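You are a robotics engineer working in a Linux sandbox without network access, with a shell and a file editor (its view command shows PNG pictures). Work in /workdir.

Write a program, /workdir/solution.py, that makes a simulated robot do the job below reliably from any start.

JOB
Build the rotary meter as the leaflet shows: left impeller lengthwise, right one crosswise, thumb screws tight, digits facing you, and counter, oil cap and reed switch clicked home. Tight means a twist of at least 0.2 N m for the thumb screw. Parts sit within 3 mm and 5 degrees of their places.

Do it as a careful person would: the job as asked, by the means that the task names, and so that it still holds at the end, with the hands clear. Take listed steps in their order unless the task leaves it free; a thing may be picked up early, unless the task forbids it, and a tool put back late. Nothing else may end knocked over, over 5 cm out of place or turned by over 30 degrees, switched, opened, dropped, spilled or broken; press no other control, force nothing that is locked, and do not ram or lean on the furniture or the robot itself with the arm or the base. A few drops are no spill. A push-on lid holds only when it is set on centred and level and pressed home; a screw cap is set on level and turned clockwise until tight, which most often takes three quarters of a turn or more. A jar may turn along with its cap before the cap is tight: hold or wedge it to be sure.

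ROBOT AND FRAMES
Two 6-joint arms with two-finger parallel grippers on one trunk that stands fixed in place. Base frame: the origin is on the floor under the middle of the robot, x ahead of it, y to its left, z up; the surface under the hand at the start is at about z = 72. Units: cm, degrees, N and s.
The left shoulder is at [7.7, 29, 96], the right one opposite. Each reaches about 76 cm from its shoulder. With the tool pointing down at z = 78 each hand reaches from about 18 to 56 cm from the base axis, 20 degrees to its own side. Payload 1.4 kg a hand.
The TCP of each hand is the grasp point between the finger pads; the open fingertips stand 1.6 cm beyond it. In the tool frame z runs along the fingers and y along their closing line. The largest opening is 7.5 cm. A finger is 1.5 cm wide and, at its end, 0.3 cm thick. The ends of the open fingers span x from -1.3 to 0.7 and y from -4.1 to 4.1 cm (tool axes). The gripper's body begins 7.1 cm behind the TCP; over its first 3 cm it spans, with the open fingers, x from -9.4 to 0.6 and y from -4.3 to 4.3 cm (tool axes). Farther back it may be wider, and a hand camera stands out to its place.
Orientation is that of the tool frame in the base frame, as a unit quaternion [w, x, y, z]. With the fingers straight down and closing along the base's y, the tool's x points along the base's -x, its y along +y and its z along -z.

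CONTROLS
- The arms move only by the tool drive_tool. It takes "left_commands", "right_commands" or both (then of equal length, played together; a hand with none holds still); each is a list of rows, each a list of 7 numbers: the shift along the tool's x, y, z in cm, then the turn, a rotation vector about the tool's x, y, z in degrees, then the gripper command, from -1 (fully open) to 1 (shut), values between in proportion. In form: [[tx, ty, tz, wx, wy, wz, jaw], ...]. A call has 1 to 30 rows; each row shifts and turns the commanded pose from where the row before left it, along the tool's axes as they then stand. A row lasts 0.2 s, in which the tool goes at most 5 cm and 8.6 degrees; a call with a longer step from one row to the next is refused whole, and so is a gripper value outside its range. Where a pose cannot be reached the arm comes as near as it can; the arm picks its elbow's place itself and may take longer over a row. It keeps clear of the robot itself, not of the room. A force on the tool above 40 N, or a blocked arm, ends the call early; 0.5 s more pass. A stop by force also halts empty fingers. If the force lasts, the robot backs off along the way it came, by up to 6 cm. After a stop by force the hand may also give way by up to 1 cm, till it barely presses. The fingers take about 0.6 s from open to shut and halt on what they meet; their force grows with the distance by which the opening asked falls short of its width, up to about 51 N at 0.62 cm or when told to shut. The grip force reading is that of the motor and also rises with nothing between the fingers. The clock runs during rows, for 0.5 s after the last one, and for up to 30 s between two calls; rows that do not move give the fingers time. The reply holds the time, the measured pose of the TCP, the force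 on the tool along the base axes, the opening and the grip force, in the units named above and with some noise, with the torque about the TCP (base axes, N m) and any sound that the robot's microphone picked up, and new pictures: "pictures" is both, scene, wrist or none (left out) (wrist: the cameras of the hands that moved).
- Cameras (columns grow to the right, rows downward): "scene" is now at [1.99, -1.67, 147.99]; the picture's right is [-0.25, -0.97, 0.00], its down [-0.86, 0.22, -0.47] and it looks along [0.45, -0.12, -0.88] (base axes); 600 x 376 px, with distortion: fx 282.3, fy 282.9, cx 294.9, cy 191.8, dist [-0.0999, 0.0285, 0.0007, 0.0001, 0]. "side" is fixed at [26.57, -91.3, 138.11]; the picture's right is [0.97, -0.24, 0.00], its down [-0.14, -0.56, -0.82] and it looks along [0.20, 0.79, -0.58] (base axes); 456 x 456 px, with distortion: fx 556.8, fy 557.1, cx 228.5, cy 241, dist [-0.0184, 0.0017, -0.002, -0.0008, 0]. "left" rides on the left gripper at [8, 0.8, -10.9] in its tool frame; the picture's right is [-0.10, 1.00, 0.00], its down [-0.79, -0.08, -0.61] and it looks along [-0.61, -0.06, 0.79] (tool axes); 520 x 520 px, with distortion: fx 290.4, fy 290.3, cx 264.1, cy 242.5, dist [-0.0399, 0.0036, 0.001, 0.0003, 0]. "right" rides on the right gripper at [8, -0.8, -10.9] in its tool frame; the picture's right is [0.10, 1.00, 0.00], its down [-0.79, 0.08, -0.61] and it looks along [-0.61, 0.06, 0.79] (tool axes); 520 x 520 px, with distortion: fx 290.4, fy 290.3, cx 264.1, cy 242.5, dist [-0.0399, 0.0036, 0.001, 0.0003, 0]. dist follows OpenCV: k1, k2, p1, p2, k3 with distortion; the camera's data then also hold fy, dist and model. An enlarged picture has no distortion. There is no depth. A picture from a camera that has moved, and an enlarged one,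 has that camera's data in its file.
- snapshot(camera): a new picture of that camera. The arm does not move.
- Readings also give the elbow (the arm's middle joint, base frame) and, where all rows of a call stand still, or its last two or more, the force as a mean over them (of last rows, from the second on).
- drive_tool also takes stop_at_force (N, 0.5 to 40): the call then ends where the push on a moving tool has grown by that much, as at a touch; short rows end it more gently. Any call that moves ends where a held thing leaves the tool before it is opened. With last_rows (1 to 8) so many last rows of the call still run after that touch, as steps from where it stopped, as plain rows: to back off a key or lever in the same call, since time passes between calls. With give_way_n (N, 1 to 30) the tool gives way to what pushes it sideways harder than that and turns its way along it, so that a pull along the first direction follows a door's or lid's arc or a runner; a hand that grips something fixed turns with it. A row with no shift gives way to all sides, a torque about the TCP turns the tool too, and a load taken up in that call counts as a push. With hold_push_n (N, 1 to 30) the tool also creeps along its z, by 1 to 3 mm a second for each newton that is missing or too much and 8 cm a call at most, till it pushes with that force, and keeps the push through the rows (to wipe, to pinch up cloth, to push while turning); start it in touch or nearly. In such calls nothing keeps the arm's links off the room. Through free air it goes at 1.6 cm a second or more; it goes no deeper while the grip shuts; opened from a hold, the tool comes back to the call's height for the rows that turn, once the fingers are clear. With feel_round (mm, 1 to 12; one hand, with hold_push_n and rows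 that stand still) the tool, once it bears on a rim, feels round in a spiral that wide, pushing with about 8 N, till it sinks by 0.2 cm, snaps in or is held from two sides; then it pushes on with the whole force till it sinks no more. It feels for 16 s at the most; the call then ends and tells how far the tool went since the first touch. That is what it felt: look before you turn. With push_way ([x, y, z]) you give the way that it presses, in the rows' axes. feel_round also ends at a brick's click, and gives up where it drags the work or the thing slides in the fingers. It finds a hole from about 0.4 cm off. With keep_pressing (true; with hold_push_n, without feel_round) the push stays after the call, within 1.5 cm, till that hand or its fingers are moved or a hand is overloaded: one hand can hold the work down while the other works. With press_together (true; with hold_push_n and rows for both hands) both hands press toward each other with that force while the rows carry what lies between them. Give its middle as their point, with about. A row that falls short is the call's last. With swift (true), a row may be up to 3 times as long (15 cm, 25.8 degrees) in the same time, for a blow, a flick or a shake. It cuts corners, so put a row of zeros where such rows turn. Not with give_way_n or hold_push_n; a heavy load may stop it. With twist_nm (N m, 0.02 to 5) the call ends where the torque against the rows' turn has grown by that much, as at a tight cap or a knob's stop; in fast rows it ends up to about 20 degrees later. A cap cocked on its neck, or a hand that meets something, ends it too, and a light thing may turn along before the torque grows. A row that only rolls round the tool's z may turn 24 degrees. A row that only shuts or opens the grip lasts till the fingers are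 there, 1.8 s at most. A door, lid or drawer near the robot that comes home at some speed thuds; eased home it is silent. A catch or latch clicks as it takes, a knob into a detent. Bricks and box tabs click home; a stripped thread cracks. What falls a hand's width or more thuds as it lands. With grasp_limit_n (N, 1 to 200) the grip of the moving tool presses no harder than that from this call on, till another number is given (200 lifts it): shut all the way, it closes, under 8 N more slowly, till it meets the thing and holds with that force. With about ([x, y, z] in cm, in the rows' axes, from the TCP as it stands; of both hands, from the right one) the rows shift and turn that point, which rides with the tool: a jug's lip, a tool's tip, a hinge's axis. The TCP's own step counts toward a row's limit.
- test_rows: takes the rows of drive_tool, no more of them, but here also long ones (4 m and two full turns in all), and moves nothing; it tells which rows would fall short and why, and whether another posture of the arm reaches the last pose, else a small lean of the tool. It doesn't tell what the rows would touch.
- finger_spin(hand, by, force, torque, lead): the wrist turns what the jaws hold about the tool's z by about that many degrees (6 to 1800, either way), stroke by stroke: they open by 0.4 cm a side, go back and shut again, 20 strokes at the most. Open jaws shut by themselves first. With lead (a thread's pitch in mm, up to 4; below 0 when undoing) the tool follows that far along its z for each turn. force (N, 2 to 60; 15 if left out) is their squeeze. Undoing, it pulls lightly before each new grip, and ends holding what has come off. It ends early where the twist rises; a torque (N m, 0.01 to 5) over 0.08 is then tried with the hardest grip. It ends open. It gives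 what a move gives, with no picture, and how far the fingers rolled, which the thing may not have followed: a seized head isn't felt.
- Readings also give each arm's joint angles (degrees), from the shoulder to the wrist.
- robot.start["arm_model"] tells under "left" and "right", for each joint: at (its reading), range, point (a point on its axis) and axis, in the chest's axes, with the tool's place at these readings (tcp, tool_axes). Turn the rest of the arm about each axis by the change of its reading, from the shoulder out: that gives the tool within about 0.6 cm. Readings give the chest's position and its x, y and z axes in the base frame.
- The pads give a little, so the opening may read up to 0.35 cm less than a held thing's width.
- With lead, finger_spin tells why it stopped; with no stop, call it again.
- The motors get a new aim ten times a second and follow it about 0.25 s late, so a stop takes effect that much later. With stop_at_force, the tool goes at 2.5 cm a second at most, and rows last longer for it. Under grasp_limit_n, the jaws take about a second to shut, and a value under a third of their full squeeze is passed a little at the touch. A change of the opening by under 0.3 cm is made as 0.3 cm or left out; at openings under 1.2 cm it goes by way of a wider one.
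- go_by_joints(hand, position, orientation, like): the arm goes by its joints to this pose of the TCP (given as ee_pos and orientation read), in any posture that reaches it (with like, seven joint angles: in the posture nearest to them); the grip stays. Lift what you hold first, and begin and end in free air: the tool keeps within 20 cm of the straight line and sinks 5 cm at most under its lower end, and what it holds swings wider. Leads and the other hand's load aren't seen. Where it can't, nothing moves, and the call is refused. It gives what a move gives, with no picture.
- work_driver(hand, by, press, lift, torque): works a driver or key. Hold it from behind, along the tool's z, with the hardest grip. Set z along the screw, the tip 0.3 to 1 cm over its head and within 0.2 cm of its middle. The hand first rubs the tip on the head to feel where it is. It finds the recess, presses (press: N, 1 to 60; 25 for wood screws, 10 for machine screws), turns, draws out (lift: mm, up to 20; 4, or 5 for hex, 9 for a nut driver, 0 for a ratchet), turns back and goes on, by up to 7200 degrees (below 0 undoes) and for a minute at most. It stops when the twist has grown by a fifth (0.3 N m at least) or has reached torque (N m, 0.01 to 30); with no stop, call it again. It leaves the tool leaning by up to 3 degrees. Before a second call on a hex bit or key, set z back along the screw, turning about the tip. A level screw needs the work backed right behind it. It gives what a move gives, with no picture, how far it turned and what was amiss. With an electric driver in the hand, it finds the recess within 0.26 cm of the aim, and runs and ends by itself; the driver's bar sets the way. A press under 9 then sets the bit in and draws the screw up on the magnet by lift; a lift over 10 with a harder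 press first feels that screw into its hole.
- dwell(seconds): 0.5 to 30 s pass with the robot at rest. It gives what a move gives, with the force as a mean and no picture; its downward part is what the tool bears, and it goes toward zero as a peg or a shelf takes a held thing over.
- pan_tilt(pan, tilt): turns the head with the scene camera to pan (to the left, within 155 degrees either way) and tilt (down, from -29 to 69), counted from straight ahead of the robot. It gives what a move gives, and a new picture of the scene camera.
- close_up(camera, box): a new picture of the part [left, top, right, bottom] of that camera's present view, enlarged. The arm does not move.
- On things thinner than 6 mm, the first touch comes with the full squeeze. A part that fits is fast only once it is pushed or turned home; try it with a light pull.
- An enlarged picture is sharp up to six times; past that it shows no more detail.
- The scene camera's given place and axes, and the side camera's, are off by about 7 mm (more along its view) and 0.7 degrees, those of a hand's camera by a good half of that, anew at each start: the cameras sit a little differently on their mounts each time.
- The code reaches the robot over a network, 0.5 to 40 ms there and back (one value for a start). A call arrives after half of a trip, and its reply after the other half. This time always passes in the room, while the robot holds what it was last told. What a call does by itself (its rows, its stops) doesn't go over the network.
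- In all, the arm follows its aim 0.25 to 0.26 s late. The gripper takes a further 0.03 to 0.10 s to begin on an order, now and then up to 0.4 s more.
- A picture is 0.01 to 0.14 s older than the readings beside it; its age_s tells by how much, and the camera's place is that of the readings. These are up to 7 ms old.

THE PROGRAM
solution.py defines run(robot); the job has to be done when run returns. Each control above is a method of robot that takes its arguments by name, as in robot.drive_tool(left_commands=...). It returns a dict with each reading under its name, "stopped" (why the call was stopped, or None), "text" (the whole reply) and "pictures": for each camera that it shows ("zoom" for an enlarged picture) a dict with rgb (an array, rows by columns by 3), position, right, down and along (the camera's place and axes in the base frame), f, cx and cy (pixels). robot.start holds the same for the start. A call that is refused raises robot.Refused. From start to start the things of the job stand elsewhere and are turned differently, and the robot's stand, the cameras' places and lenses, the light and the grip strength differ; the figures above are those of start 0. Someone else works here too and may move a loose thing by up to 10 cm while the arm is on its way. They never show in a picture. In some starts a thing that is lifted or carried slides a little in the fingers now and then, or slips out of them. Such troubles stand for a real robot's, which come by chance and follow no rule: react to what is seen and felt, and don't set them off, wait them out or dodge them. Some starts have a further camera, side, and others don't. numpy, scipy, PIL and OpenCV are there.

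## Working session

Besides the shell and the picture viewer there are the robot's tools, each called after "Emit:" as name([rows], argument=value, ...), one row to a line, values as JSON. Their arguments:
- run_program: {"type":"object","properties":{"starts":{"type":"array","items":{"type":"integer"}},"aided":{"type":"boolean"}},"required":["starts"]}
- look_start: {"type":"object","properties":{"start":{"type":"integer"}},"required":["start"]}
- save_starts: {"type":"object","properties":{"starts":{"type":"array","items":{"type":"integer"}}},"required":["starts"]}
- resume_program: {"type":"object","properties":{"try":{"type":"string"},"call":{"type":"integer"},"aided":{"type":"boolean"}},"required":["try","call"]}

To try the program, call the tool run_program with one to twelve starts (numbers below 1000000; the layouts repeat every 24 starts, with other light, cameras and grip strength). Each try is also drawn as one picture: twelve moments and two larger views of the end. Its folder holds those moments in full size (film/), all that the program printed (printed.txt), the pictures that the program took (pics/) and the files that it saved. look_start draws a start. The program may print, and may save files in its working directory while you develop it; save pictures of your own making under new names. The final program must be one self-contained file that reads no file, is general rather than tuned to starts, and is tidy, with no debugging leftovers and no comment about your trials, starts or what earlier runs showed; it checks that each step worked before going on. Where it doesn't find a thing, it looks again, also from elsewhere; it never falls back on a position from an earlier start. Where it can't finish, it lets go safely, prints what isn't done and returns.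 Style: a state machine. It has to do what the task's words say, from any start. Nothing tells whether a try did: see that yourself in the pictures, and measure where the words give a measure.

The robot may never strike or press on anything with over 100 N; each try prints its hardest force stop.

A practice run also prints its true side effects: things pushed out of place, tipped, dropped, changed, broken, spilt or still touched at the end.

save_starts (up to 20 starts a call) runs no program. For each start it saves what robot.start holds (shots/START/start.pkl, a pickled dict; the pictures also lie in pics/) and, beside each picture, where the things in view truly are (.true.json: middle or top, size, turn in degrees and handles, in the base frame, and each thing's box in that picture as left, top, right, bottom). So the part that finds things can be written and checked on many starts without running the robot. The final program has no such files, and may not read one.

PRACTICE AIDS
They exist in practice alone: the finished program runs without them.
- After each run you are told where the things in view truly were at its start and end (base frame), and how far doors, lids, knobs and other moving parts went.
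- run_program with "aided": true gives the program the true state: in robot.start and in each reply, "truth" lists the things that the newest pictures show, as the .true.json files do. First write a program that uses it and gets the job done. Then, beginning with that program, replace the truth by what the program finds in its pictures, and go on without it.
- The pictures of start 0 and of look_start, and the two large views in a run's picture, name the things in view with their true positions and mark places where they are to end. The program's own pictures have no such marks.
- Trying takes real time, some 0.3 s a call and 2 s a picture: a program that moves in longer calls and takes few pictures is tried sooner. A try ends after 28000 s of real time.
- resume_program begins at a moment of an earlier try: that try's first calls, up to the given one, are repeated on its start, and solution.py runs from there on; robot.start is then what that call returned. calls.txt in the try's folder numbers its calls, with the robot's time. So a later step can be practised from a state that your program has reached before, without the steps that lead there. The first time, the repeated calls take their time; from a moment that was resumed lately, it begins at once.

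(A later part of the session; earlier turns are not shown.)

```bash
cd /workdir && cat src/i_scene.py src/j_transfer.py
```

```text
# ---------------------------------------------------------------------------
# The scene: finding things, keeping track of them, and moving among them
# ---------------------------------------------------------------------------

BENCH = Patch((-1, 2, 0), (38, 25))
LARGEST_FIRST = (COVER, PLATE, COUNTER, IMPELLER, GEAR, BEARING, MAGNET, CAP, REED, SCREW, DOWEL)


class Scene:
    """Everything on the table is kept in the frame of the meter's body."""

    LEAST_MATCH, MOST_SURPRISE, SURE_SCORE = 0.4, 7.0, 4.0

    def __init__(self, robot):
        self.belief = Belief()
        self.arms = [Arm(robot, side, self.belief) for side in ("left", "right")]
        self.head = Head(robot, self.belief)
        self.meter, self.rack, self.neighbours, self.leaflet = (
            Thing(self.belief, kind) for kind in (BODY, RACK, NEIGHBOURS, LEAFLET))
        self.parts = [Thing(self.belief, place.kind) for place in LEAFLET_STEPS]
        self.calibrated = []
        self.mistaken = []      # kinds and frames that a closer look did not bear out
        self.shunned = []       # tool poses at which something has failed

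    def things(self, *left_out):
        every = (self.meter, self.rack, self.neighbours, self.leaflet, *self.parts)
        return [thing for thing in every if thing.found and thing not in left_out]

    def missing(self, kind):
        return [part for part in self.parts if part.kind is kind and not part.found]

    def landmarks(self):
        """The two uppermost large pieces of the meter."""
        return [self.meter, *(part for part in self.parts if part.built and part.kind.folds == 1)][-2:]

    def clutter(self, *left_out):
        things = self.things(*left_out, *(arm.held for arm in self.arms))
        skins = [apply(thing.pose, thing.shape.skin) for thing in things]
        return Clutter(np.vstack([np.zeros((0, 3)), *skins]), self.shunned)

    # Looking at what is known

    def _screens(self, camera, *left_out):
        view = inverse(camera.pose)
        return [(thing.shape, view @ thing.pose) for thing in self.things() + [arm.fingers for arm in self.arms]
                if thing not in left_out]

    def _fit(self, camera, picture, thing, prior):
        expected = inverse(camera.pose) @ thing.pose
        screens = screens_before(thing.shape, expected, self._screens(camera, thing))
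        return Fit(picture, thing.shape, expected, prior, screens, thing.kind.spins)

    def match(self, camera, picture, thing, slack=None):
        """Learns from how a thing shows in a picture; slack is by how much it may have moved unnoticed."""
        rows = thing.jacobian_from(camera)
        sight = thing.shape.middle - apply(inverse(thing.pose), camera.pose[:3, 3])
        prior = rows @ self.belief.covariance @ rows.T + doubt(0.012, 0.15)
        prior[:3, :3] += np.outer(sight, sight) * (0.003 + 0.01 / thing.shape.radius) ** 2
        fit = self._fit(camera, picture, thing, prior)
        if slack is not None:
            wide = self._fit(camera, picture, thing, prior + slack)
            if wide.match > self.LEAST_MATCH and wide.merit > fit.merit + 0.06:
                thing.loosen(slack)
                fit, prior = wide, prior + slack
        if fit.match < self.LEAST_MATCH or fit.surprise > self.MOST_SURPRISE:
            return False
        self.belief.learn(rows, prior, step_of(inverse(fit.expected) @ fit.frame), fit.information)
        return True

    def look_at(self, arm, thing, margin=0.6, slack=None):
        return self.match(arm.camera, arm.camera.picture_of(thing.corners, margin), thing, slack)

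    def look_at_meter(self, camera, margin=0.6):
        """Tells whether the meter shows where it should."""
        landmarks = self.landmarks()
        picture = camera.picture_of(np.vstack([thing.corners for thing in landmarks]), margin)
        return any([self.match(camera, picture, thing) for thing in landmarks])

    # Finding what is not

    def forget(self, part):
        part.found = False
        self.mistaken.append((part.kind, part.frame))

    def find_meter(self):
        for aside in (None, 0, -35, 35):
            if aside is not None:
                self.head.turn_to(np.array([50, aside, TABLE]))
            if self._spot_meter():
                return True
        return False

    def _spot_meter(self):
        camera = self.head.camera
        picture = Picture(camera.enlarged(camera.size / 2, 1.8))
        table = Patch((48, 0, TABLE), (28, 60), yaws=range(-170, 0, 10))
        for find in Search(picture, inverse(camera.pose), BODY).finds(table)[:3]:
            self.meter.put(find.frame, doubt((1, 1, 0.1), (0.05, 0.05, 2)))
            self.head.turn_to(self.meter.middle)
            if self.look_at_meter(camera, 3):
                for fixture in (self.rack, self.neighbours):
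                    fixture.put(np.eye(4), doubt(0.02, 0.02), self.meter)
                self.meter.found = self.rack.found = self.neighbours.found = True
                break
        return self.meter.found

    def survey(self):
        """Looks for all loose things anew, with the head's camera."""
        for arm in self.arms:
            self.park(arm)
        for part in self.parts:
            part.found = part.built
        camera = self.head.camera
        picture = camera.mosaic_of(apply(self.meter.pose, BENCH.corners), 5)
        self.match(camera, picture, self.meter)
        behind = Patch((12, 20, 0), (18, 12), yaws=range(-20, 21, 10))
        for find in Search(picture, inverse(camera.pose) @ self.meter.pose, FIGURE).finds(behind)[:1]:
            self.leaflet.put(find.frame, doubt(0.3, 1), self.meter)
            self.leaflet.found = True
        self._search(camera, picture, LARGEST_FIRST, BENCH)

    def seek(self, kind):
        """Looks for the missing parts of a kind: where they were, from the head, and then all over by hand."""
        for part in self.missing(kind):
            self.search_by_hand(kind, apply(part.frame, kind.shape.middle))
        if self.missing(kind):
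            self.survey()
        for spot in itertools.product((0, -23, 23), (11, -11)):
            if self.missing(kind):
                self.search_by_hand(kind, spot)
        return not self.missing(kind)

    def look_again(self, part):
        """Finds a part anew from near by; where that fails, it is taken to lie as it was seen."""
        part.found = False
        self.search_by_hand(part.kind, apply(part.frame, part.shape.middle), 3)
        part.found, part.doubtful = True, False

    def search_by_hand(self, kind, spot, reach=13):
        """Looks for a kind of part round a spot, with the camera of the nearest hand that gets there."""
        patch = Patch((*spot[:2], 0), (reach, reach))
        target = apply(self.meter.pose, patch.middle)
        for arm in sorted(self.arms, key=lambda arm: length(arm.linkage.base - target)):
            arm.open_to(WIDEST)
            if self._face(arm, target):
                picture = arm.camera.mosaic_of(apply(self.meter.pose, patch.corners), 1.85)
                for thing in self.landmarks():
                    self.match(arm.camera, picture, thing)
                self._search(arm.camera, picture, [kind], patch)
                return

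    def _search(self, camera, picture, kinds, area):
        """Takes the sure finds at once, and the weaker ones where nothing else has claimed the room."""
        view = inverse(camera.pose) @ self.meter.pose
        weaker = []
        for kind in kinds:
            patches = [Patch(hole, (0.7, 0.7), (IN_HOLE,)) for hole in kind.holes]
            patches += [Patch(level.middle, level.reach, kind.rests) for level in (area, *self._ledges())]
            for patch in patches:
                if self.missing(kind) and area.holds(np.array(patch.middle), max(patch.reach)):
                    search = Search(picture, view, kind, self._screens(camera))
                    for find in search.finds(patch, functools.partial(self._has_room, kind)):
                        if find.score > self.SURE_SCORE or find.rest is IN_HOLE:
                            self._take_in(camera, kind, find)
                        else:
                            weaker.append((kind, find))
        for kind, find in sorted(weaker, key=lambda pair: -pair[1].score):
            self._take_in(camera, kind, find)

    def _ledges(self):
        """The top of the rack, and that of the meter as far as it is built."""
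        top = {BODY: BODY_TOP, PLATE: PLATE_TOP}.get(self.landmarks()[-1].kind, COVER_TOP)
        return Patch((*RACK.shape.middle[:2], RACK_TOP), (8, 9.5)), Patch((0, 0, top), (6.5, 3))

    def _has_room(self, kind, find):
        middle = apply(find.frame, kind.shape.middle)
        if any(kind is other and length(apply(frame, kind.shape.middle) - middle) < 0.7 and find.score < self.SURE_SCORE
               for other, frame in self.mistaken):
            return False
        core = apply(self.meter.pose @ find.frame, kind.shape.core)
        return not any(thing.shape.contains(apply(inverse(thing.pose), core)).mean() > 0.04
                       for thing in self.things(self.rack if find.rest is IN_HOLE else None)
                       if length(thing.middle - core.mean(0)) < thing.shape.radius + 2 * kind.shape.radius)

    def _take_in(self, camera, kind, find):
        if self.missing(kind) and self._has_room(kind, find):
            part = min(self.missing(kind), key=lambda part: length((part.frame - find.frame)[:3, 3]))
            part.put(find.frame, find.rest.covariance(0.4, 4), self.meter)
            part.found, part.doubtful = True, find.rest.lying and camera is self.head.camera

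    # Moving among them

    def travel(self, arm, joints, **options):
        arm.follow(self.clutter().route(arm, joints), **options)

    def park(self, arm):
        if abs(arm.joints - arm.parking).max() > 8 * DEG:
            self.travel(arm, arm.parking, rest=0)

    def make_way_for(self, arm):
        for other in self.arms:
            if other is not arm:
                self.park(other)

    def calibrate(self, arm):
        """Learns, from two views of the meter, how an arm and its camera differ from their readings."""
        if arm not in self.calibrated:
            arm.open_to(4)
            views = (self._face(arm, self.meter.middle, yaw * DEG) and self._take_bearings(arm)
                     for yaw in (-40, 40, 0, 20, -20))
            if len(list(itertools.islice(filter(None, views), 2))) < 2:
                raise Mishap(f"the {arm.side} hand's camera does not see the meter")
            self.calibrated.append(arm)

    def _take_bearings(self, arm):
        tips = apply(arm.pose, arm.fingers.shape.edges[:, 0])
        self.match(arm.camera, arm.camera.picture_of(tips, 0.5), arm.fingers)
        return self.look_at_meter(arm.camera, 3)

    def _face(self, arm, target, yaw=0.0):
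        """Brings a hand to where its camera sees a point past the fingertips, if it can."""
        away = target - arm.linkage.base
        facing = pose(target) @ turn("z", np.arctan2(away[1], away[0]))
        tools = np.array([facing @ turn("y", -pitch * DEG) @ turn("z", yaw) @ DOWN @ shift(z=-distance)
                          for distance in (15, 19, 24, 30) for pitch in range(15, 50, 5)])
        good = (arm.margin(tools) > 5 * DEG) & (np.minimum(*self.clutter().clearances(tools, Hand(WIDEST))) > 5)
        if good.any():
            self.make_way_for(arm)
            self.travel(arm, arm.linkage.joints(tools[good][0]))
        return good.any()


# ---------------------------------------------------------------------------
# One hand at work on one part
# ---------------------------------------------------------------------------

class Handling:
    """Gets the fingers round a part and off it again, and sees whether it sits at its place."""

    def __init__(self, scene, plan):
        self.scene, self.plan = scene, plan
        self.arm, self.part, self.place = plan.arm, plan.part, plan.place
        self.opening = WIDEST

    @property
    def holding(self):
        return abs(self.arm.width - self.plan.width) < 0.45 and self.arm.width > 0.15

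    @property
    def seat(self):
        return self.scene.meter.pose @ self.place.frame @ self.plan.spin

    def _tool_at_part(self):
        return off_the_table(self.part.pose @ self.plan.grasp, Hand(self.opening))

    def _descent(self, goal, point):
        exact = self.part.kind.folds or abs(self.plan.grasp[2, 2]) < 0.8
        return Descent(self.arm, goal, point, roll=bool(exact))

    def _overhang(self, tool):
        """By how much the part rises over the fingertips."""
        return self.part.corners[:, 2].max() - apply(tool, Hand(self.opening).tips)[:, 2].min()

    def _look_at_part(self, margin=0.8, slack=0.25):
        turned = self.part.pose[:3, :3]
        return self.scene.look_at(self.arm, self.part, margin, doubt((slack, slack, 0.05), (1, 1, 13 * slack), turned))

    def _insist_on_part(self):
        if not self._look_at_part():
            raise Mishap(f"the {self.part.kind.name} is no longer where it was")

    def _look_at_place(self):
        if self.place in LEAFLET_STEPS and not self.scene.look_at_meter(self.arm.camera):
            raise Mishap("the hand's camera does not see the meter")
        if self.place.name == "rack":
            self.scene.look_at(self.arm, self.scene.rack)

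    def approach(self):
        """Hovers over the part. Tells whether it shows there."""
        arm, part = self.arm, self.part
        self.scene.make_way_for(arm)
        self.opening = self.scene.clutter(part).opening(part.pose @ self.plan.grasp, self.plan.width)
        arm.open_to(self.plan.width + 2 * AMPLE_ROOM)
        descent = self._descent(self._tool_at_part, PINCH)
        self.scene.travel(arm, descent.ideal(self._overhang(self._tool_at_part()) + 2.2))
        return self._look_at_part(1.8, 0.6)

    def surround(self):
        """Lowers the open fingers to both sides of the part; with little room, they line up over its top first."""
        descent, top = self._descent(self._tool_at_part, PINCH), self._overhang(self._tool_at_part())
        room, via = (self.opening - self.plan.width) / 2, []
        self.arm.open_to(self.opening)
        descent.square(top + 1.7, 0, 1.5)
        if room < 0.9 * AMPLE_ROOM:
            descent.line_up(top, 0.7, self._insist_on_part, 0.07 + 0.25 * room)
            via = [descent.dipped(top - 0.2)]
        descent.line_up(0, min(0.5, 0.1 + room), self._insist_on_part, 0.1, *(via or [descent.plumb(top + 0.3)]))
        for _ in range(3):
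            if descent.height > 0.13:
                self.arm.ease(descent.dipped(0))
        if descent.height > 0.35:
            raise Mishap(f"the fingers do not get down to the {self.part.kind.name}")

    def rise(self, height, point=PINCH, pace=0.9):
        start = self.arm.pose
        self.arm.ease(self._descent(lambda: start, point).plumb(height), pace=pace)

    def withdraw(self):
        self.rise(max(self._overhang(self.arm.pose), 0) + 1.2)

    def gap_to_seat(self):
        """Looks for the part at its place, and at the gates over it. Gives its shift and turn from there."""
        scene, part = self.scene, self.part
        self._look_at_place()
        for height in (0, *(height for height, _ in self.place.gates[::-1])):
            part.put(shift(z=height) @ self.place.frame @ self.plan.spin, doubt((0.05, 0.05, 0.15), (1.5, 1.5, 3)),
                     scene.meter)
            if scene.look_at(self.arm, part, 1.2, doubt((0.15, 0.15, 0.6), (3, 3, 6))):
                return gap_between(self.seat, part.pose)
        return None

    def is_seated(self, gap):
        turned = abs(gap[5]) if self.part.kind.folds else 0
        high = 0.25 if self.place.drop or self.place.thread else 0.38
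        return length(gap[:2]) < 0.27 and gap[2] < high and length(gap[3:5]) < 4.5 * DEG and turned < 4 * DEG


class Transfer(Handling):
    """Takes a part and sets it at a place."""

    HOPS = ((0, 0), (0, 0), (0.17, 0), (-0.17, 0), (0, 0.17), (0, -0.17))     # where to try when a part won't go in

    def __init__(self, scene, plan):
        super().__init__(scene, plan)
        self.hop = (0, 0)
        self.origin = None      # the tool's pose where it took the part
        self.lifts = 0

    def _tool_at_place(self):
        return shift(*self.hop) @ self.seat @ inverse(self.part.frame)

    def _setting(self, level=0.0):
        return self._descent(self._tool_at_place, apply(self.part.frame, level * UP))

    def _slip(self, size):
        """By how much the part may shift and turn about the point where it is pinched."""
        change = adjoint(inverse(self.part.frame) @ pose(PINCH))
        return size ** 2 * change @ doubt((0.06, 0.06, 0.06), (1.5, 2, 2)) @ change.T

    def _look_at_held(self):
        looks = (self.scene.look_at(self.arm, self.part, 0.25 * size, self._slip(size)) for size in (3, 8))
        if not self.holding or not any(looks):
            raise Mishap(f"the {self.part.kind.name} is not in the fingers as it was")

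    def _look_at_both(self):
        self._look_at_held()
        self._look_at_place()

    def grip(self):
        arm, part = self.arm, self.part
        arm.work_fingers(0)
        if not self.holding:
            raise Mishap(f"the fingers missed the {part.kind.name}")
        part.hand_to(arm)
        part.built, arm.held, self.origin = False, part, arm.pose
        part.frame[1, 3] -= apply(part.frame @ self.plan.grasp, PINCH)[1]
        part.loosen(self._slip(1))

    def lift(self):
        self.lifts += 1
        self.rise(2.5, self.part.frame[:3, 3], 0.6)
        self._look_at_held()

    def carry(self):
        place = self.place
        self.hop = (0, 0)
        self.scene.travel(self.arm, self._setting().ideal(place.clear + 2, place.entry / 2))
        self.part.loosen(self._slip(0.3))
        self._look_at_both()

    def insert(self):
        place, arm = self.place, self.arm
        self._setting().square(place.clear + 1.6, 0.6 * place.entry, 1.0)
        for height, level in place.gates:
            self._thread(height, level)
        descent = self._setting()
        if not place.clicks:
            for _ in range(3):
                if descent.height > place.drop + 0.15:
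                    arm.ease(descent.plumb(place.drop or -0.2), pace=0.45, free=False)
                if place.push and descent.height > place.drop + place.leeway:
                    arm.press(place.push, descent.point, 2)
                if descent.height < place.drop + place.leeway:
                    return
            raise Mishap(f"the {place.kind.name} sticks {descent.height:.1f} cm above its place")

    def _thread(self, height, level):
        """Gets a level of the part through the gate at a height. Past the first gate it can't be swung aside."""
        place, arm = self.place, self.arm
        for self.hop in self.HOPS:
            descent = self._setting(level)
            if height == place.entry:
                descent.line_up(height, 0.7, self._look_at_both, 0.07)
            else:
                arm.ease(descent.plumb(height + 0.5), pace=0.6)
                self._look_at_both()
                descent.trim(descent.height, 0.08, 3)
            arm.heard_click = False
            first = descent.dipped(height) if height == place.entry else descent.plumb(height)
            arm.ease(first, descent.plumb(height - 0.8), free=False)
            if descent.height > height - 0.3:
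                arm.press(3 if place.push else 1.5, descent.point, 2 if place.push else 0)
            if descent.height < height - 0.3:
                return
            arm.ease(descent.plumb(height + 1.0))
        raise Mishap(f"the {place.kind.name} does not go in")

    def press_home(self):
        place, arm, descent = self.place, self.arm, self._setting()
        for force in (10, 15, 22, 30) if place.clicks else (place.push,):
            if force and not place.drop and not (place.clicks and arm.heard_click):
                arm.press(force, descent.point)
        arm.relax()
        if place.clicks and not arm.heard_click:
            raise Mishap(f"the {place.kind.name} does not click home")

    def disown(self):
        self.part.hand_to(self.scene.meter)
        self.arm.held = None

    def release(self):
        self.opening = max(self.scene.clutter().opening(self.arm.pose, self.plan.width), 1.5)
        self.disown()
        self.arm.work_fingers(self.opening)
        self.withdraw()

    def put_back(self):
        descent = self._descent(lambda: self.origin, PINCH)
        self.scene.travel(self.arm, descent.ideal(3))
        self.arm.ease(descent.plumb(0), pace=0.45, free=False)
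        self.release()

    def tamp(self):
        """Presses a ring down its shaft, with a fingertip on each side of the shaft."""
        part, arm = self.part, self.arm
        tips = Hand(0).tips.mean(0)
        tool = pose(2 * part.shape.middle, self.plan.grasp[:3, :3]) @ pose(-tips)
        descent = self._descent(lambda: part.pose @ tool, tips)
        descent.line_up(0.3, 0.5, self._insist_on_part, 0.1)
        arm.work_fingers(1.3)
        arm.ease(descent.plumb(-0.4), pace=0.45, free=False)
        arm.press(7, tips, 1)
        arm.work_fingers(self.opening)
        self.withdraw()


class Tightening(Handling):
    """Turns a thumb screw down, stroke by stroke. The grip is limited, so that the fingers slip before it strips."""

    PITCH, GRIP, TIGHT = 0.1, 38, 0.3       # cm, N, N m

    def __init__(self, scene, plan, sweep):
        super().__init__(scene, plan)
        self.sweep = sweep

    def _stroke(self, height, shares, opening, **options):
        tools = shift(z=height) @ self.seat @ turn("z", -self.sweep * shares) @ self.plan.grasp
        self.arm.open_to(opening)
        path = timed(self.arm.linkage, np.vstack([self.arm.joints, self.arm.linkage.joints(tools)]), 17)
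        self.arm.follow([self.arm.joints] * 2 + list(path), rest=1, free=False, **options)

    def _turn(self, height):
        """One stroke clockwise. Gives the twist that is read at its end."""
        try:
            self._stroke(height, np.linspace(0, 1, 20)[1:], 0, grasp_limit_n=self.GRIP, twist_nm=self.TIGHT)
        except Stopped:
            if not re.search("twist|torque", self.arm.reply["stopped"] or ""):
                raise
            return np.inf
        if not self.holding:
            raise Mishap("the fingers have slipped off the thumb screw")
        return self.arm.reading("wrist_torque")[2]

    def turn_down(self):
        """Tells whether the twist has risen as it does at a tight screw."""
        sinks = self.PITCH * self.sweep / (2 * np.pi)
        start = np.clip(gap_between(self.seat, self.part.pose)[2], 0, self.place.thread)
        twists = []
        for height in np.maximum(np.arange(start, -0.4, -sinks), 0):
            twists.append(self._turn(height))
            if twists[-1] > np.median([0.1] + twists[:-1]) + 0.8 * self.TIGHT:
                return True
            self._stroke(height, np.linspace(1, 0, 20)[1:], self.plan.width + 1.6)
        return False

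    def release(self):
        self.arm.work_fingers(self.opening, grasp_limit_n=UNLIMITED_GRIP)
        self.withdraw()
```

```bash
cd /workdir && cat src/k_job.py; cat exp/hooks.py exp/ck.py; cat ed.py
```

```text
# ---------------------------------------------------------------------------
# The job, as a state machine
# ---------------------------------------------------------------------------

State = enum.Enum("State", "FIND_METER SURVEY CALIBRATE CHOOSE SEARCH APPROACH GRASP LIFT CARRY INSERT PRESS "
                           "TIGHTEN RELEASE CHECK TAMP RECOVER PUT_BACK GIVE_UP FINISH DONE")


class Job:
    """Each state is a method of the same name, which returns the next state."""

    MOST_SETBACKS = 8       # for each step of the leaflet

    def __init__(self, robot):
        self.robot, self.scene = robot, Scene(robot)
        self.steps = list(LEAFLET_STEPS)
        self.setbacks = 0
        self.work = None

    def run(self, state=State.FIND_METER):
        after_mishap = {State.GIVE_UP: State.FINISH, State.FINISH: State.DONE}
        while state is not State.DONE:
            try:
                state = getattr(self, state.name.lower())()
            except (Mishap, self.robot.Refused) as mishap:
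                state = after_mishap.get(state) or self._set_back(mishap, State.RECOVER)
        if self.steps:
            print("Not done:", ", ".join(place.name for place in self.steps))

    def _set_back(self, reason, state, weight=1.0):
        print(f"Setback: {reason}")
        self.setbacks += weight
        return state if self.setbacks < self.MOST_SETBACKS else State.GIVE_UP

    def find_meter(self):
        for arm in self.scene.arms:
            self.scene.park(arm)
            arm.anchor()
        return State.SURVEY if self.scene.find_meter() else State.GIVE_UP

    def survey(self):
        self.scene.survey()
        return State.CALIBRATE

    def calibrate(self):
        for arm in self.scene.arms:
            self.scene.calibrate(arm)
        return State.CHOOSE

    def choose(self):
        scene, place, meter = self.scene, self.steps[0], self.scene.meter.pose
        parts = [part for part in scene.things() if part.kind is place.kind and part.built == bool(place.thread)]
        self.work = None
        if not parts:
            return State.SEARCH
        if place.thread:
            screw = min(parts, key=lambda part: length((part.frame - place.frame)[:3, 3]))
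            work = Tightening(scene, *plan_strokes(scene.arms, scene.clutter(screw), meter, screw, place))
        else:
            for part in parts:
                if part.doubtful:
                    scene.look_again(part)
            work = Transfer(scene, cheapest([Planner(scene.arms, scene.clutter(part), meter, part).plan(place)
                                             for part in parts]))
        if not np.isfinite(work.plan.cost):
            return self._set_back(f"no hand gets at the {place.kind.name}", State.SURVEY, 4)
        self.work = work
        return State.APPROACH

    def search(self):
        kind = self.steps[0].kind
        self.work = None
        if self.scene.seek(kind):
            return State.CHOOSE
        return self._set_back(f"a {kind.name} is not to be seen", State.CHOOSE, 4)

    def approach(self):
        part = self.work.part
        before = part.pose
        if not self.work.approach():
            if part.built:
                raise Mishap(f"the {part.kind.name} does not show")
            self.scene.forget(part)
            return self._set_back(f"the {part.kind.name} is not where it was seen", State.SEARCH)
        gap = gap_between(before, part.pose)
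        if length(gap[:3]) > 0.8 or length(gap[3:6 if part.kind.folds else 5]) > 8 * DEG:
            return self._set_back(f"the {part.kind.name} lies a little differently", State.CHOOSE, 0.3)
        return State.GRASP

    def grasp(self):
        self.work.surround()
        if self.work.place.thread:
            return State.TIGHTEN
        self.work.grip()
        return State.LIFT

    def lift(self):
        self.work.lift()
        return State.CARRY

    def carry(self):
        self.work.carry()
        return State.INSERT

    def insert(self):
        self.work.insert()
        return State.PRESS

    def press(self):
        self.work.press_home()
        return State.RELEASE

    def tighten(self):
        if not self.work.turn_down():
            raise Mishap("the thumb screw does not get tight")
        return State.RELEASE

    def release(self):
        self.work.release()
        return State.CHECK

    def check(self):
        work, place, part = self.work, self.work.place, self.work.part
        gap = work.gap_to_seat()
        if gap is None:
            part.found = part.built
            return self._set_back(f"the {part.kind.name} is not where it was let go", State.SEARCH)
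        if place is not self.steps[0]:
            return self._set_back(f"the {part.kind.name} has to be taken anew", State.CHOOSE, 0.5)
        if not work.is_seated(gap):
            tamps = part.kind is BEARING and length(gap[:2]) < 0.3 and gap[2] < 1.3 and self.setbacks % 3 < 2
            return self._set_back(f"the {place.name} does not sit right", State.TAMP if tamps else State.CHOOSE)
        part.built = True
        self.steps.pop(0)
        self.setbacks = 0
        self.scene.shunned.clear()
        return State.CHOOSE if self.steps else State.FINISH

    def tamp(self):
        self.work.tamp()
        return State.CHECK

    def recover(self):
        scene, work = self.scene, self.work
        for arm in scene.arms:
            if arm.adrift:
                arm.anchor()
        if not work:
            return State.CALIBRATE if scene.meter.found else State.FIND_METER
        scene.shunned.append(work.arm.pose)
        if not work.arm.held:
            work.arm.work_fingers(work.opening, grasp_limit_n=UNLIMITED_GRIP)
            work.withdraw()
            return State.CHOOSE
        if work.holding:
            return State.LIFT if work.lifts < 2 else State.PUT_BACK
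        work.disown()
        if length((work.part.pose - work.seat)[:2, 3]) > 1.5:
            return State.SURVEY
        work.arm.work_fingers(work.opening)
        work.withdraw()
        return State.CHECK

    def put_back(self):
        self.work.put_back()
        return State.CHOOSE

    def give_up(self):
        if self.work and self.work.arm.held:
            self.work.rise(2.5)
            self.work.put_back()
        elif self.work:
            self.work.arm.work_fingers(self.work.opening)
        return State.FINISH

    def finish(self):
        for arm in self.scene.arms:
            self.scene.park(arm)
        return State.DONE


def run(robot):
    Job(robot).run()
import pickle,time,traceback
OUT=open('out.txt','w',buffering=1);FITS=open('fits.pkl','wb')
np.set_printoptions(precision=2,suppress=True,linewidth=220)
class G_: robot=None;scene=None;B=None;truth={}
def say(*a): print(re.sub(' +',' ',' '.join(map(str,a))).replace('[ ','['),file=OUT)
U_=np.array([1,1,1,DEG,DEG,DEG])
def wrapm(cls,name):
    def deco(f):
        old=getattr(cls,name);setattr(cls,name,lambda self,*a,**k:f(old,self,*a,**k))
    return deco
@wrapm(Scene,'__init__')
def _(old,s,robot): G_.scene=s;old(s,robot)
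@wrapm(Scene,'_fit')
def _(old,s,cam,pic,t,prior):
    f=old(s,cam,pic,t,prior);G_.fits.append(f);return f
@wrapm(Scene,'match')
def _(old,s,cam,pic,t,slack=None):
    G_.fits=[];P=t.pose;C=cam.pose;view=inverse(C)
    scr=[(o.kind.name,view@o.pose,o.parent.width if o.kind.name=='fingers' else 0) for o in s.things(t,s.leaflet,s.neighbours)+[a.fingers for a in s.arms if a.fingers is not t] if length(o.middle-t.middle)<20]
    ok=old(s,cam,pic,t,slack);F=G_.fits;f=F[-1] if F[-1].match>s.LEAST_MATCH and F[-1].merit>F[0].merit+.06 else F[0]
    say('\t#%d %s %s m%.2f n%d s%.1f'%(G_.robot.n,cam.name[0],t.kind.name.split()[-1],f.match,f.count,f.surprise),gap_between(P,C@f.frame)/U_,'WIDE(%.2f)'%F[0].match if f is not F[0] else '','' if ok else 'REJ')
    pickle.dump(dict(n=G_.robot.n,cam=cam.name,name=t.kind.name,exp=f.expected,frame=f.frame,prior=np.linalg.inv(f.stiffness),match=f.match,scr=scr,w=t.parent.width if isinstance(t.parent,Arm) else None),FITS);FITS.flush()
    return ok
def truth_of(t):
    s=G_.scene;c=[x for x in G_.robot.last.get('truth',[]) if x['name']==t.kind.name]
    mine=apply(inverse(s.meter.pose),t.middle)
    if not c or G_.B is None: return 'belief %s'%mine
    x=min(c,key=lambda x:length(apply(inverse(G_.B),x['centre'])-mine))
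    return 'TRUE %s foot %.1f yaw %d tilt %d belief %s yaw %.0f tilt %.0f'%(apply(inverse(G_.B),x['centre']).round(1),x['foot_top_z'][0]-72,wrap(x['yaw']-yaw_of(G_.B)/DEG,360),x['tilt'],mine,yaw_of(inverse(s.meter.pose)@t.pose)/DEG,tilt_of(t.pose)/DEG)
@wrapm(Scene,'_take_in')
def _(old,s,cam,kind,find):
    m=s.missing(kind);old(s,cam,kind,find)
    if m and m[0].found: say('FOUND',kind.name,'%.1f'%find.score,truth_of(m[0]))
@wrapm(Scene,'survey')
def _(old,s):
    old(s);say('MISSING',[p.kind.name for p in s.parts if not p.found],'leaflet',s.leaflet.found)
    pickle.dump((s.meter.pose,[(t.kind.name,inverse(s.meter.pose)@t.pose) for t in s.things()]),open('lay%d.pkl'%G_.robot.n,'wb'))
def begin(robot):
    G_.robot=robot=Log(robot);robot.last=robot.start
    try: G_.B=body_from_truth(robot.start['truth'])
    except Exception: pass
    return robot
def stamp(a=None):
    r=G_.robot.last;return '#%d t%.0f'%(G_.robot.n,G_.t)
G_.t=0
@wrapm(Arm,'note')
def _(old,a,reply):
    old(a,reply);G_.t=reply['t'];extra=[l for l in reply['text'].split('\n') if not l.startswith(('left_','right_','left joints','right joints','t:','chest','head p'))]
    if extra: say('\tTEXT',stamp(),extra)
@wrapm(Arm,'press')
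def _(old,a,force,point,shake=0.):
    p=apply(a.pose,point);old(a,force,point,shake);say('\tpress',force,shake,stamp(),apply(a.pose,point)-p,'F',a.reading('ft_force'))
@wrapm(Descent,'trim')
def _(old,d,level,tol,tries):
    e=d._miss(d.dipped(level),level);n=G_.robot.n;r=old(d,level,tol,tries)
    say('\ttrim %.1f'%level,'x%d'%(G_.robot.n-n),e[:2],d._miss(d.dipped(level),level)/U_,'h%.2f'%d.height);return r
@wrapm(Descent,'square')
def _(old,d,h,level,deg):
    n=G_.robot.n;old(d,h,level,deg)
    if G_.robot.n>n: say('\tsquare x%d'%(G_.robot.n-n),d._miss(d.plumb(level))[3:]/DEG)
@wrapm(Handling,'__init__')
def _(old,t,scene,p):
    old(t,scene,p);k=p.arm.linkage
    say('PLAN',p.part.kind.name,'->',p.place.name,p.arm.side,'c%.1f w%.2f'%(p.cost,p.width),'pinch',apply(p.grasp,PINCH),'rel%.0f'%(np.arctan2(-p.grasp[2,0],-p.grasp[2,2])/DEG),(k.joints(p.part.pose@p.grasp)/DEG).round(),(k.joints(t.seat@p.grasp)/DEG).round())
@wrapm(Job,'_set_back')
def _(old,j,reason,state,w=1): say('SETBACK',stamp(),reason);return old(j,reason,state,w)
@wrapm(Tightening,'_turn')
def _(old,t,h):
    r=old(t,h);say('\tstroke',stamp(),'%.0f h%.2f'%(t.sweep/DEG,h),r,t.arm.width,t.arm.reading('grasp_force'),t.arm.reading('ft_force'),truth_of(t.part).split('bel')[0]);return r
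def hook_state(name):
    @wrapm(Job,name)
    def _(old,j):
        c=time.process_time();say(name.upper(),stamp());r=old(j);t=j.work
        if name in('lift',): say('\tin hand',step_of(t.part.frame@t.plan.grasp)/U_,'w',t.arm.width,truth_of(t.part))
        if name in('insert','press','check'): say('\t=',t.place.name,gap_between(t.seat,t.part.pose)/U_,truth_of(t.part))
        if time.process_time()-c>8: say('\tcpu %.0f'%(time.process_time()-c))
        return r
for st_ in State:
    if st_ is not State.DONE: hook_state(st_.name.lower())
print_=print
def print(*a,**k):
    if k: print_(*a,**k)
    elif not str(a[0]).startswith('Setback'): say('PRINT',*a)
def run(robot):
    robot=begin(robot)
    try: Job(robot).run();say('END',stamp(),'cpu %.0f'%time.process_time())
    except Exception: say(traceback.format_exc())
import os
def _ids(robot):
    d={'robot':robot}
    for k,v in globals().items():
        if isinstance(v,(Kind,Rest)) or (isinstance(v,type) and v.__module__==Kind.__module__): d[k]=v
        if isinstance(v,Kind): d[k+'.shape']=v.shape
    for p in LEAFLET_STEPS: d['step '+p.name]=p
    return d
def ck_save(job,state,path):
    back={id(v):k for k,v in _ids(job.robot).items()}
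    class P(pickle.Pickler):
        def persistent_id(s,o): return back.get(id(o)) or ('fingers' if isinstance(o,Shape) else None)
    with open(path,'wb') as f: P(f).dump((job,state,G_.B))
def ck_load(robot,path):
    d=_ids(robot);d['fingers']=fingers_shape(4.)
    class U(pickle.Unpickler):
        def persistent_load(s,k): return d[k]
    job,state,G_.B=U(open(path,'rb')).load();G_.scene=job.scene
    for a in job.scene.arms: a.fingers.shape=fingers_shape(a.width);a.reply={k:v for k,v in a.reply.items() if k!='pictures'}
    return job,state
def ck_state(name):
    @wrapm(Job,name)
    def _(old,j):
        os.makedirs('ck',exist_ok=True);ck_save(j,name,'ck/%d_%s.pkl'%(G_.robot.n,name));return old(j)
for st_ in ('choose','insert','tighten','grasp'): ck_state(st_)
def sub(path,*pairs):
    s=open('/workdir/'+path).read()
    for a,b in zip(pairs[::2],pairs[1::2]):
        if isinstance(a,tuple):
            i=s.index(a[0]);j=s.index(a[1],i) if a[1] else len(s);s=s[:i]+b+s[j:]
        else:
            assert s.count(a)==1,(path,s.count(a),a);s=s.replace(a,b)
    open('/workdir/'+path,'w').write(s)
```

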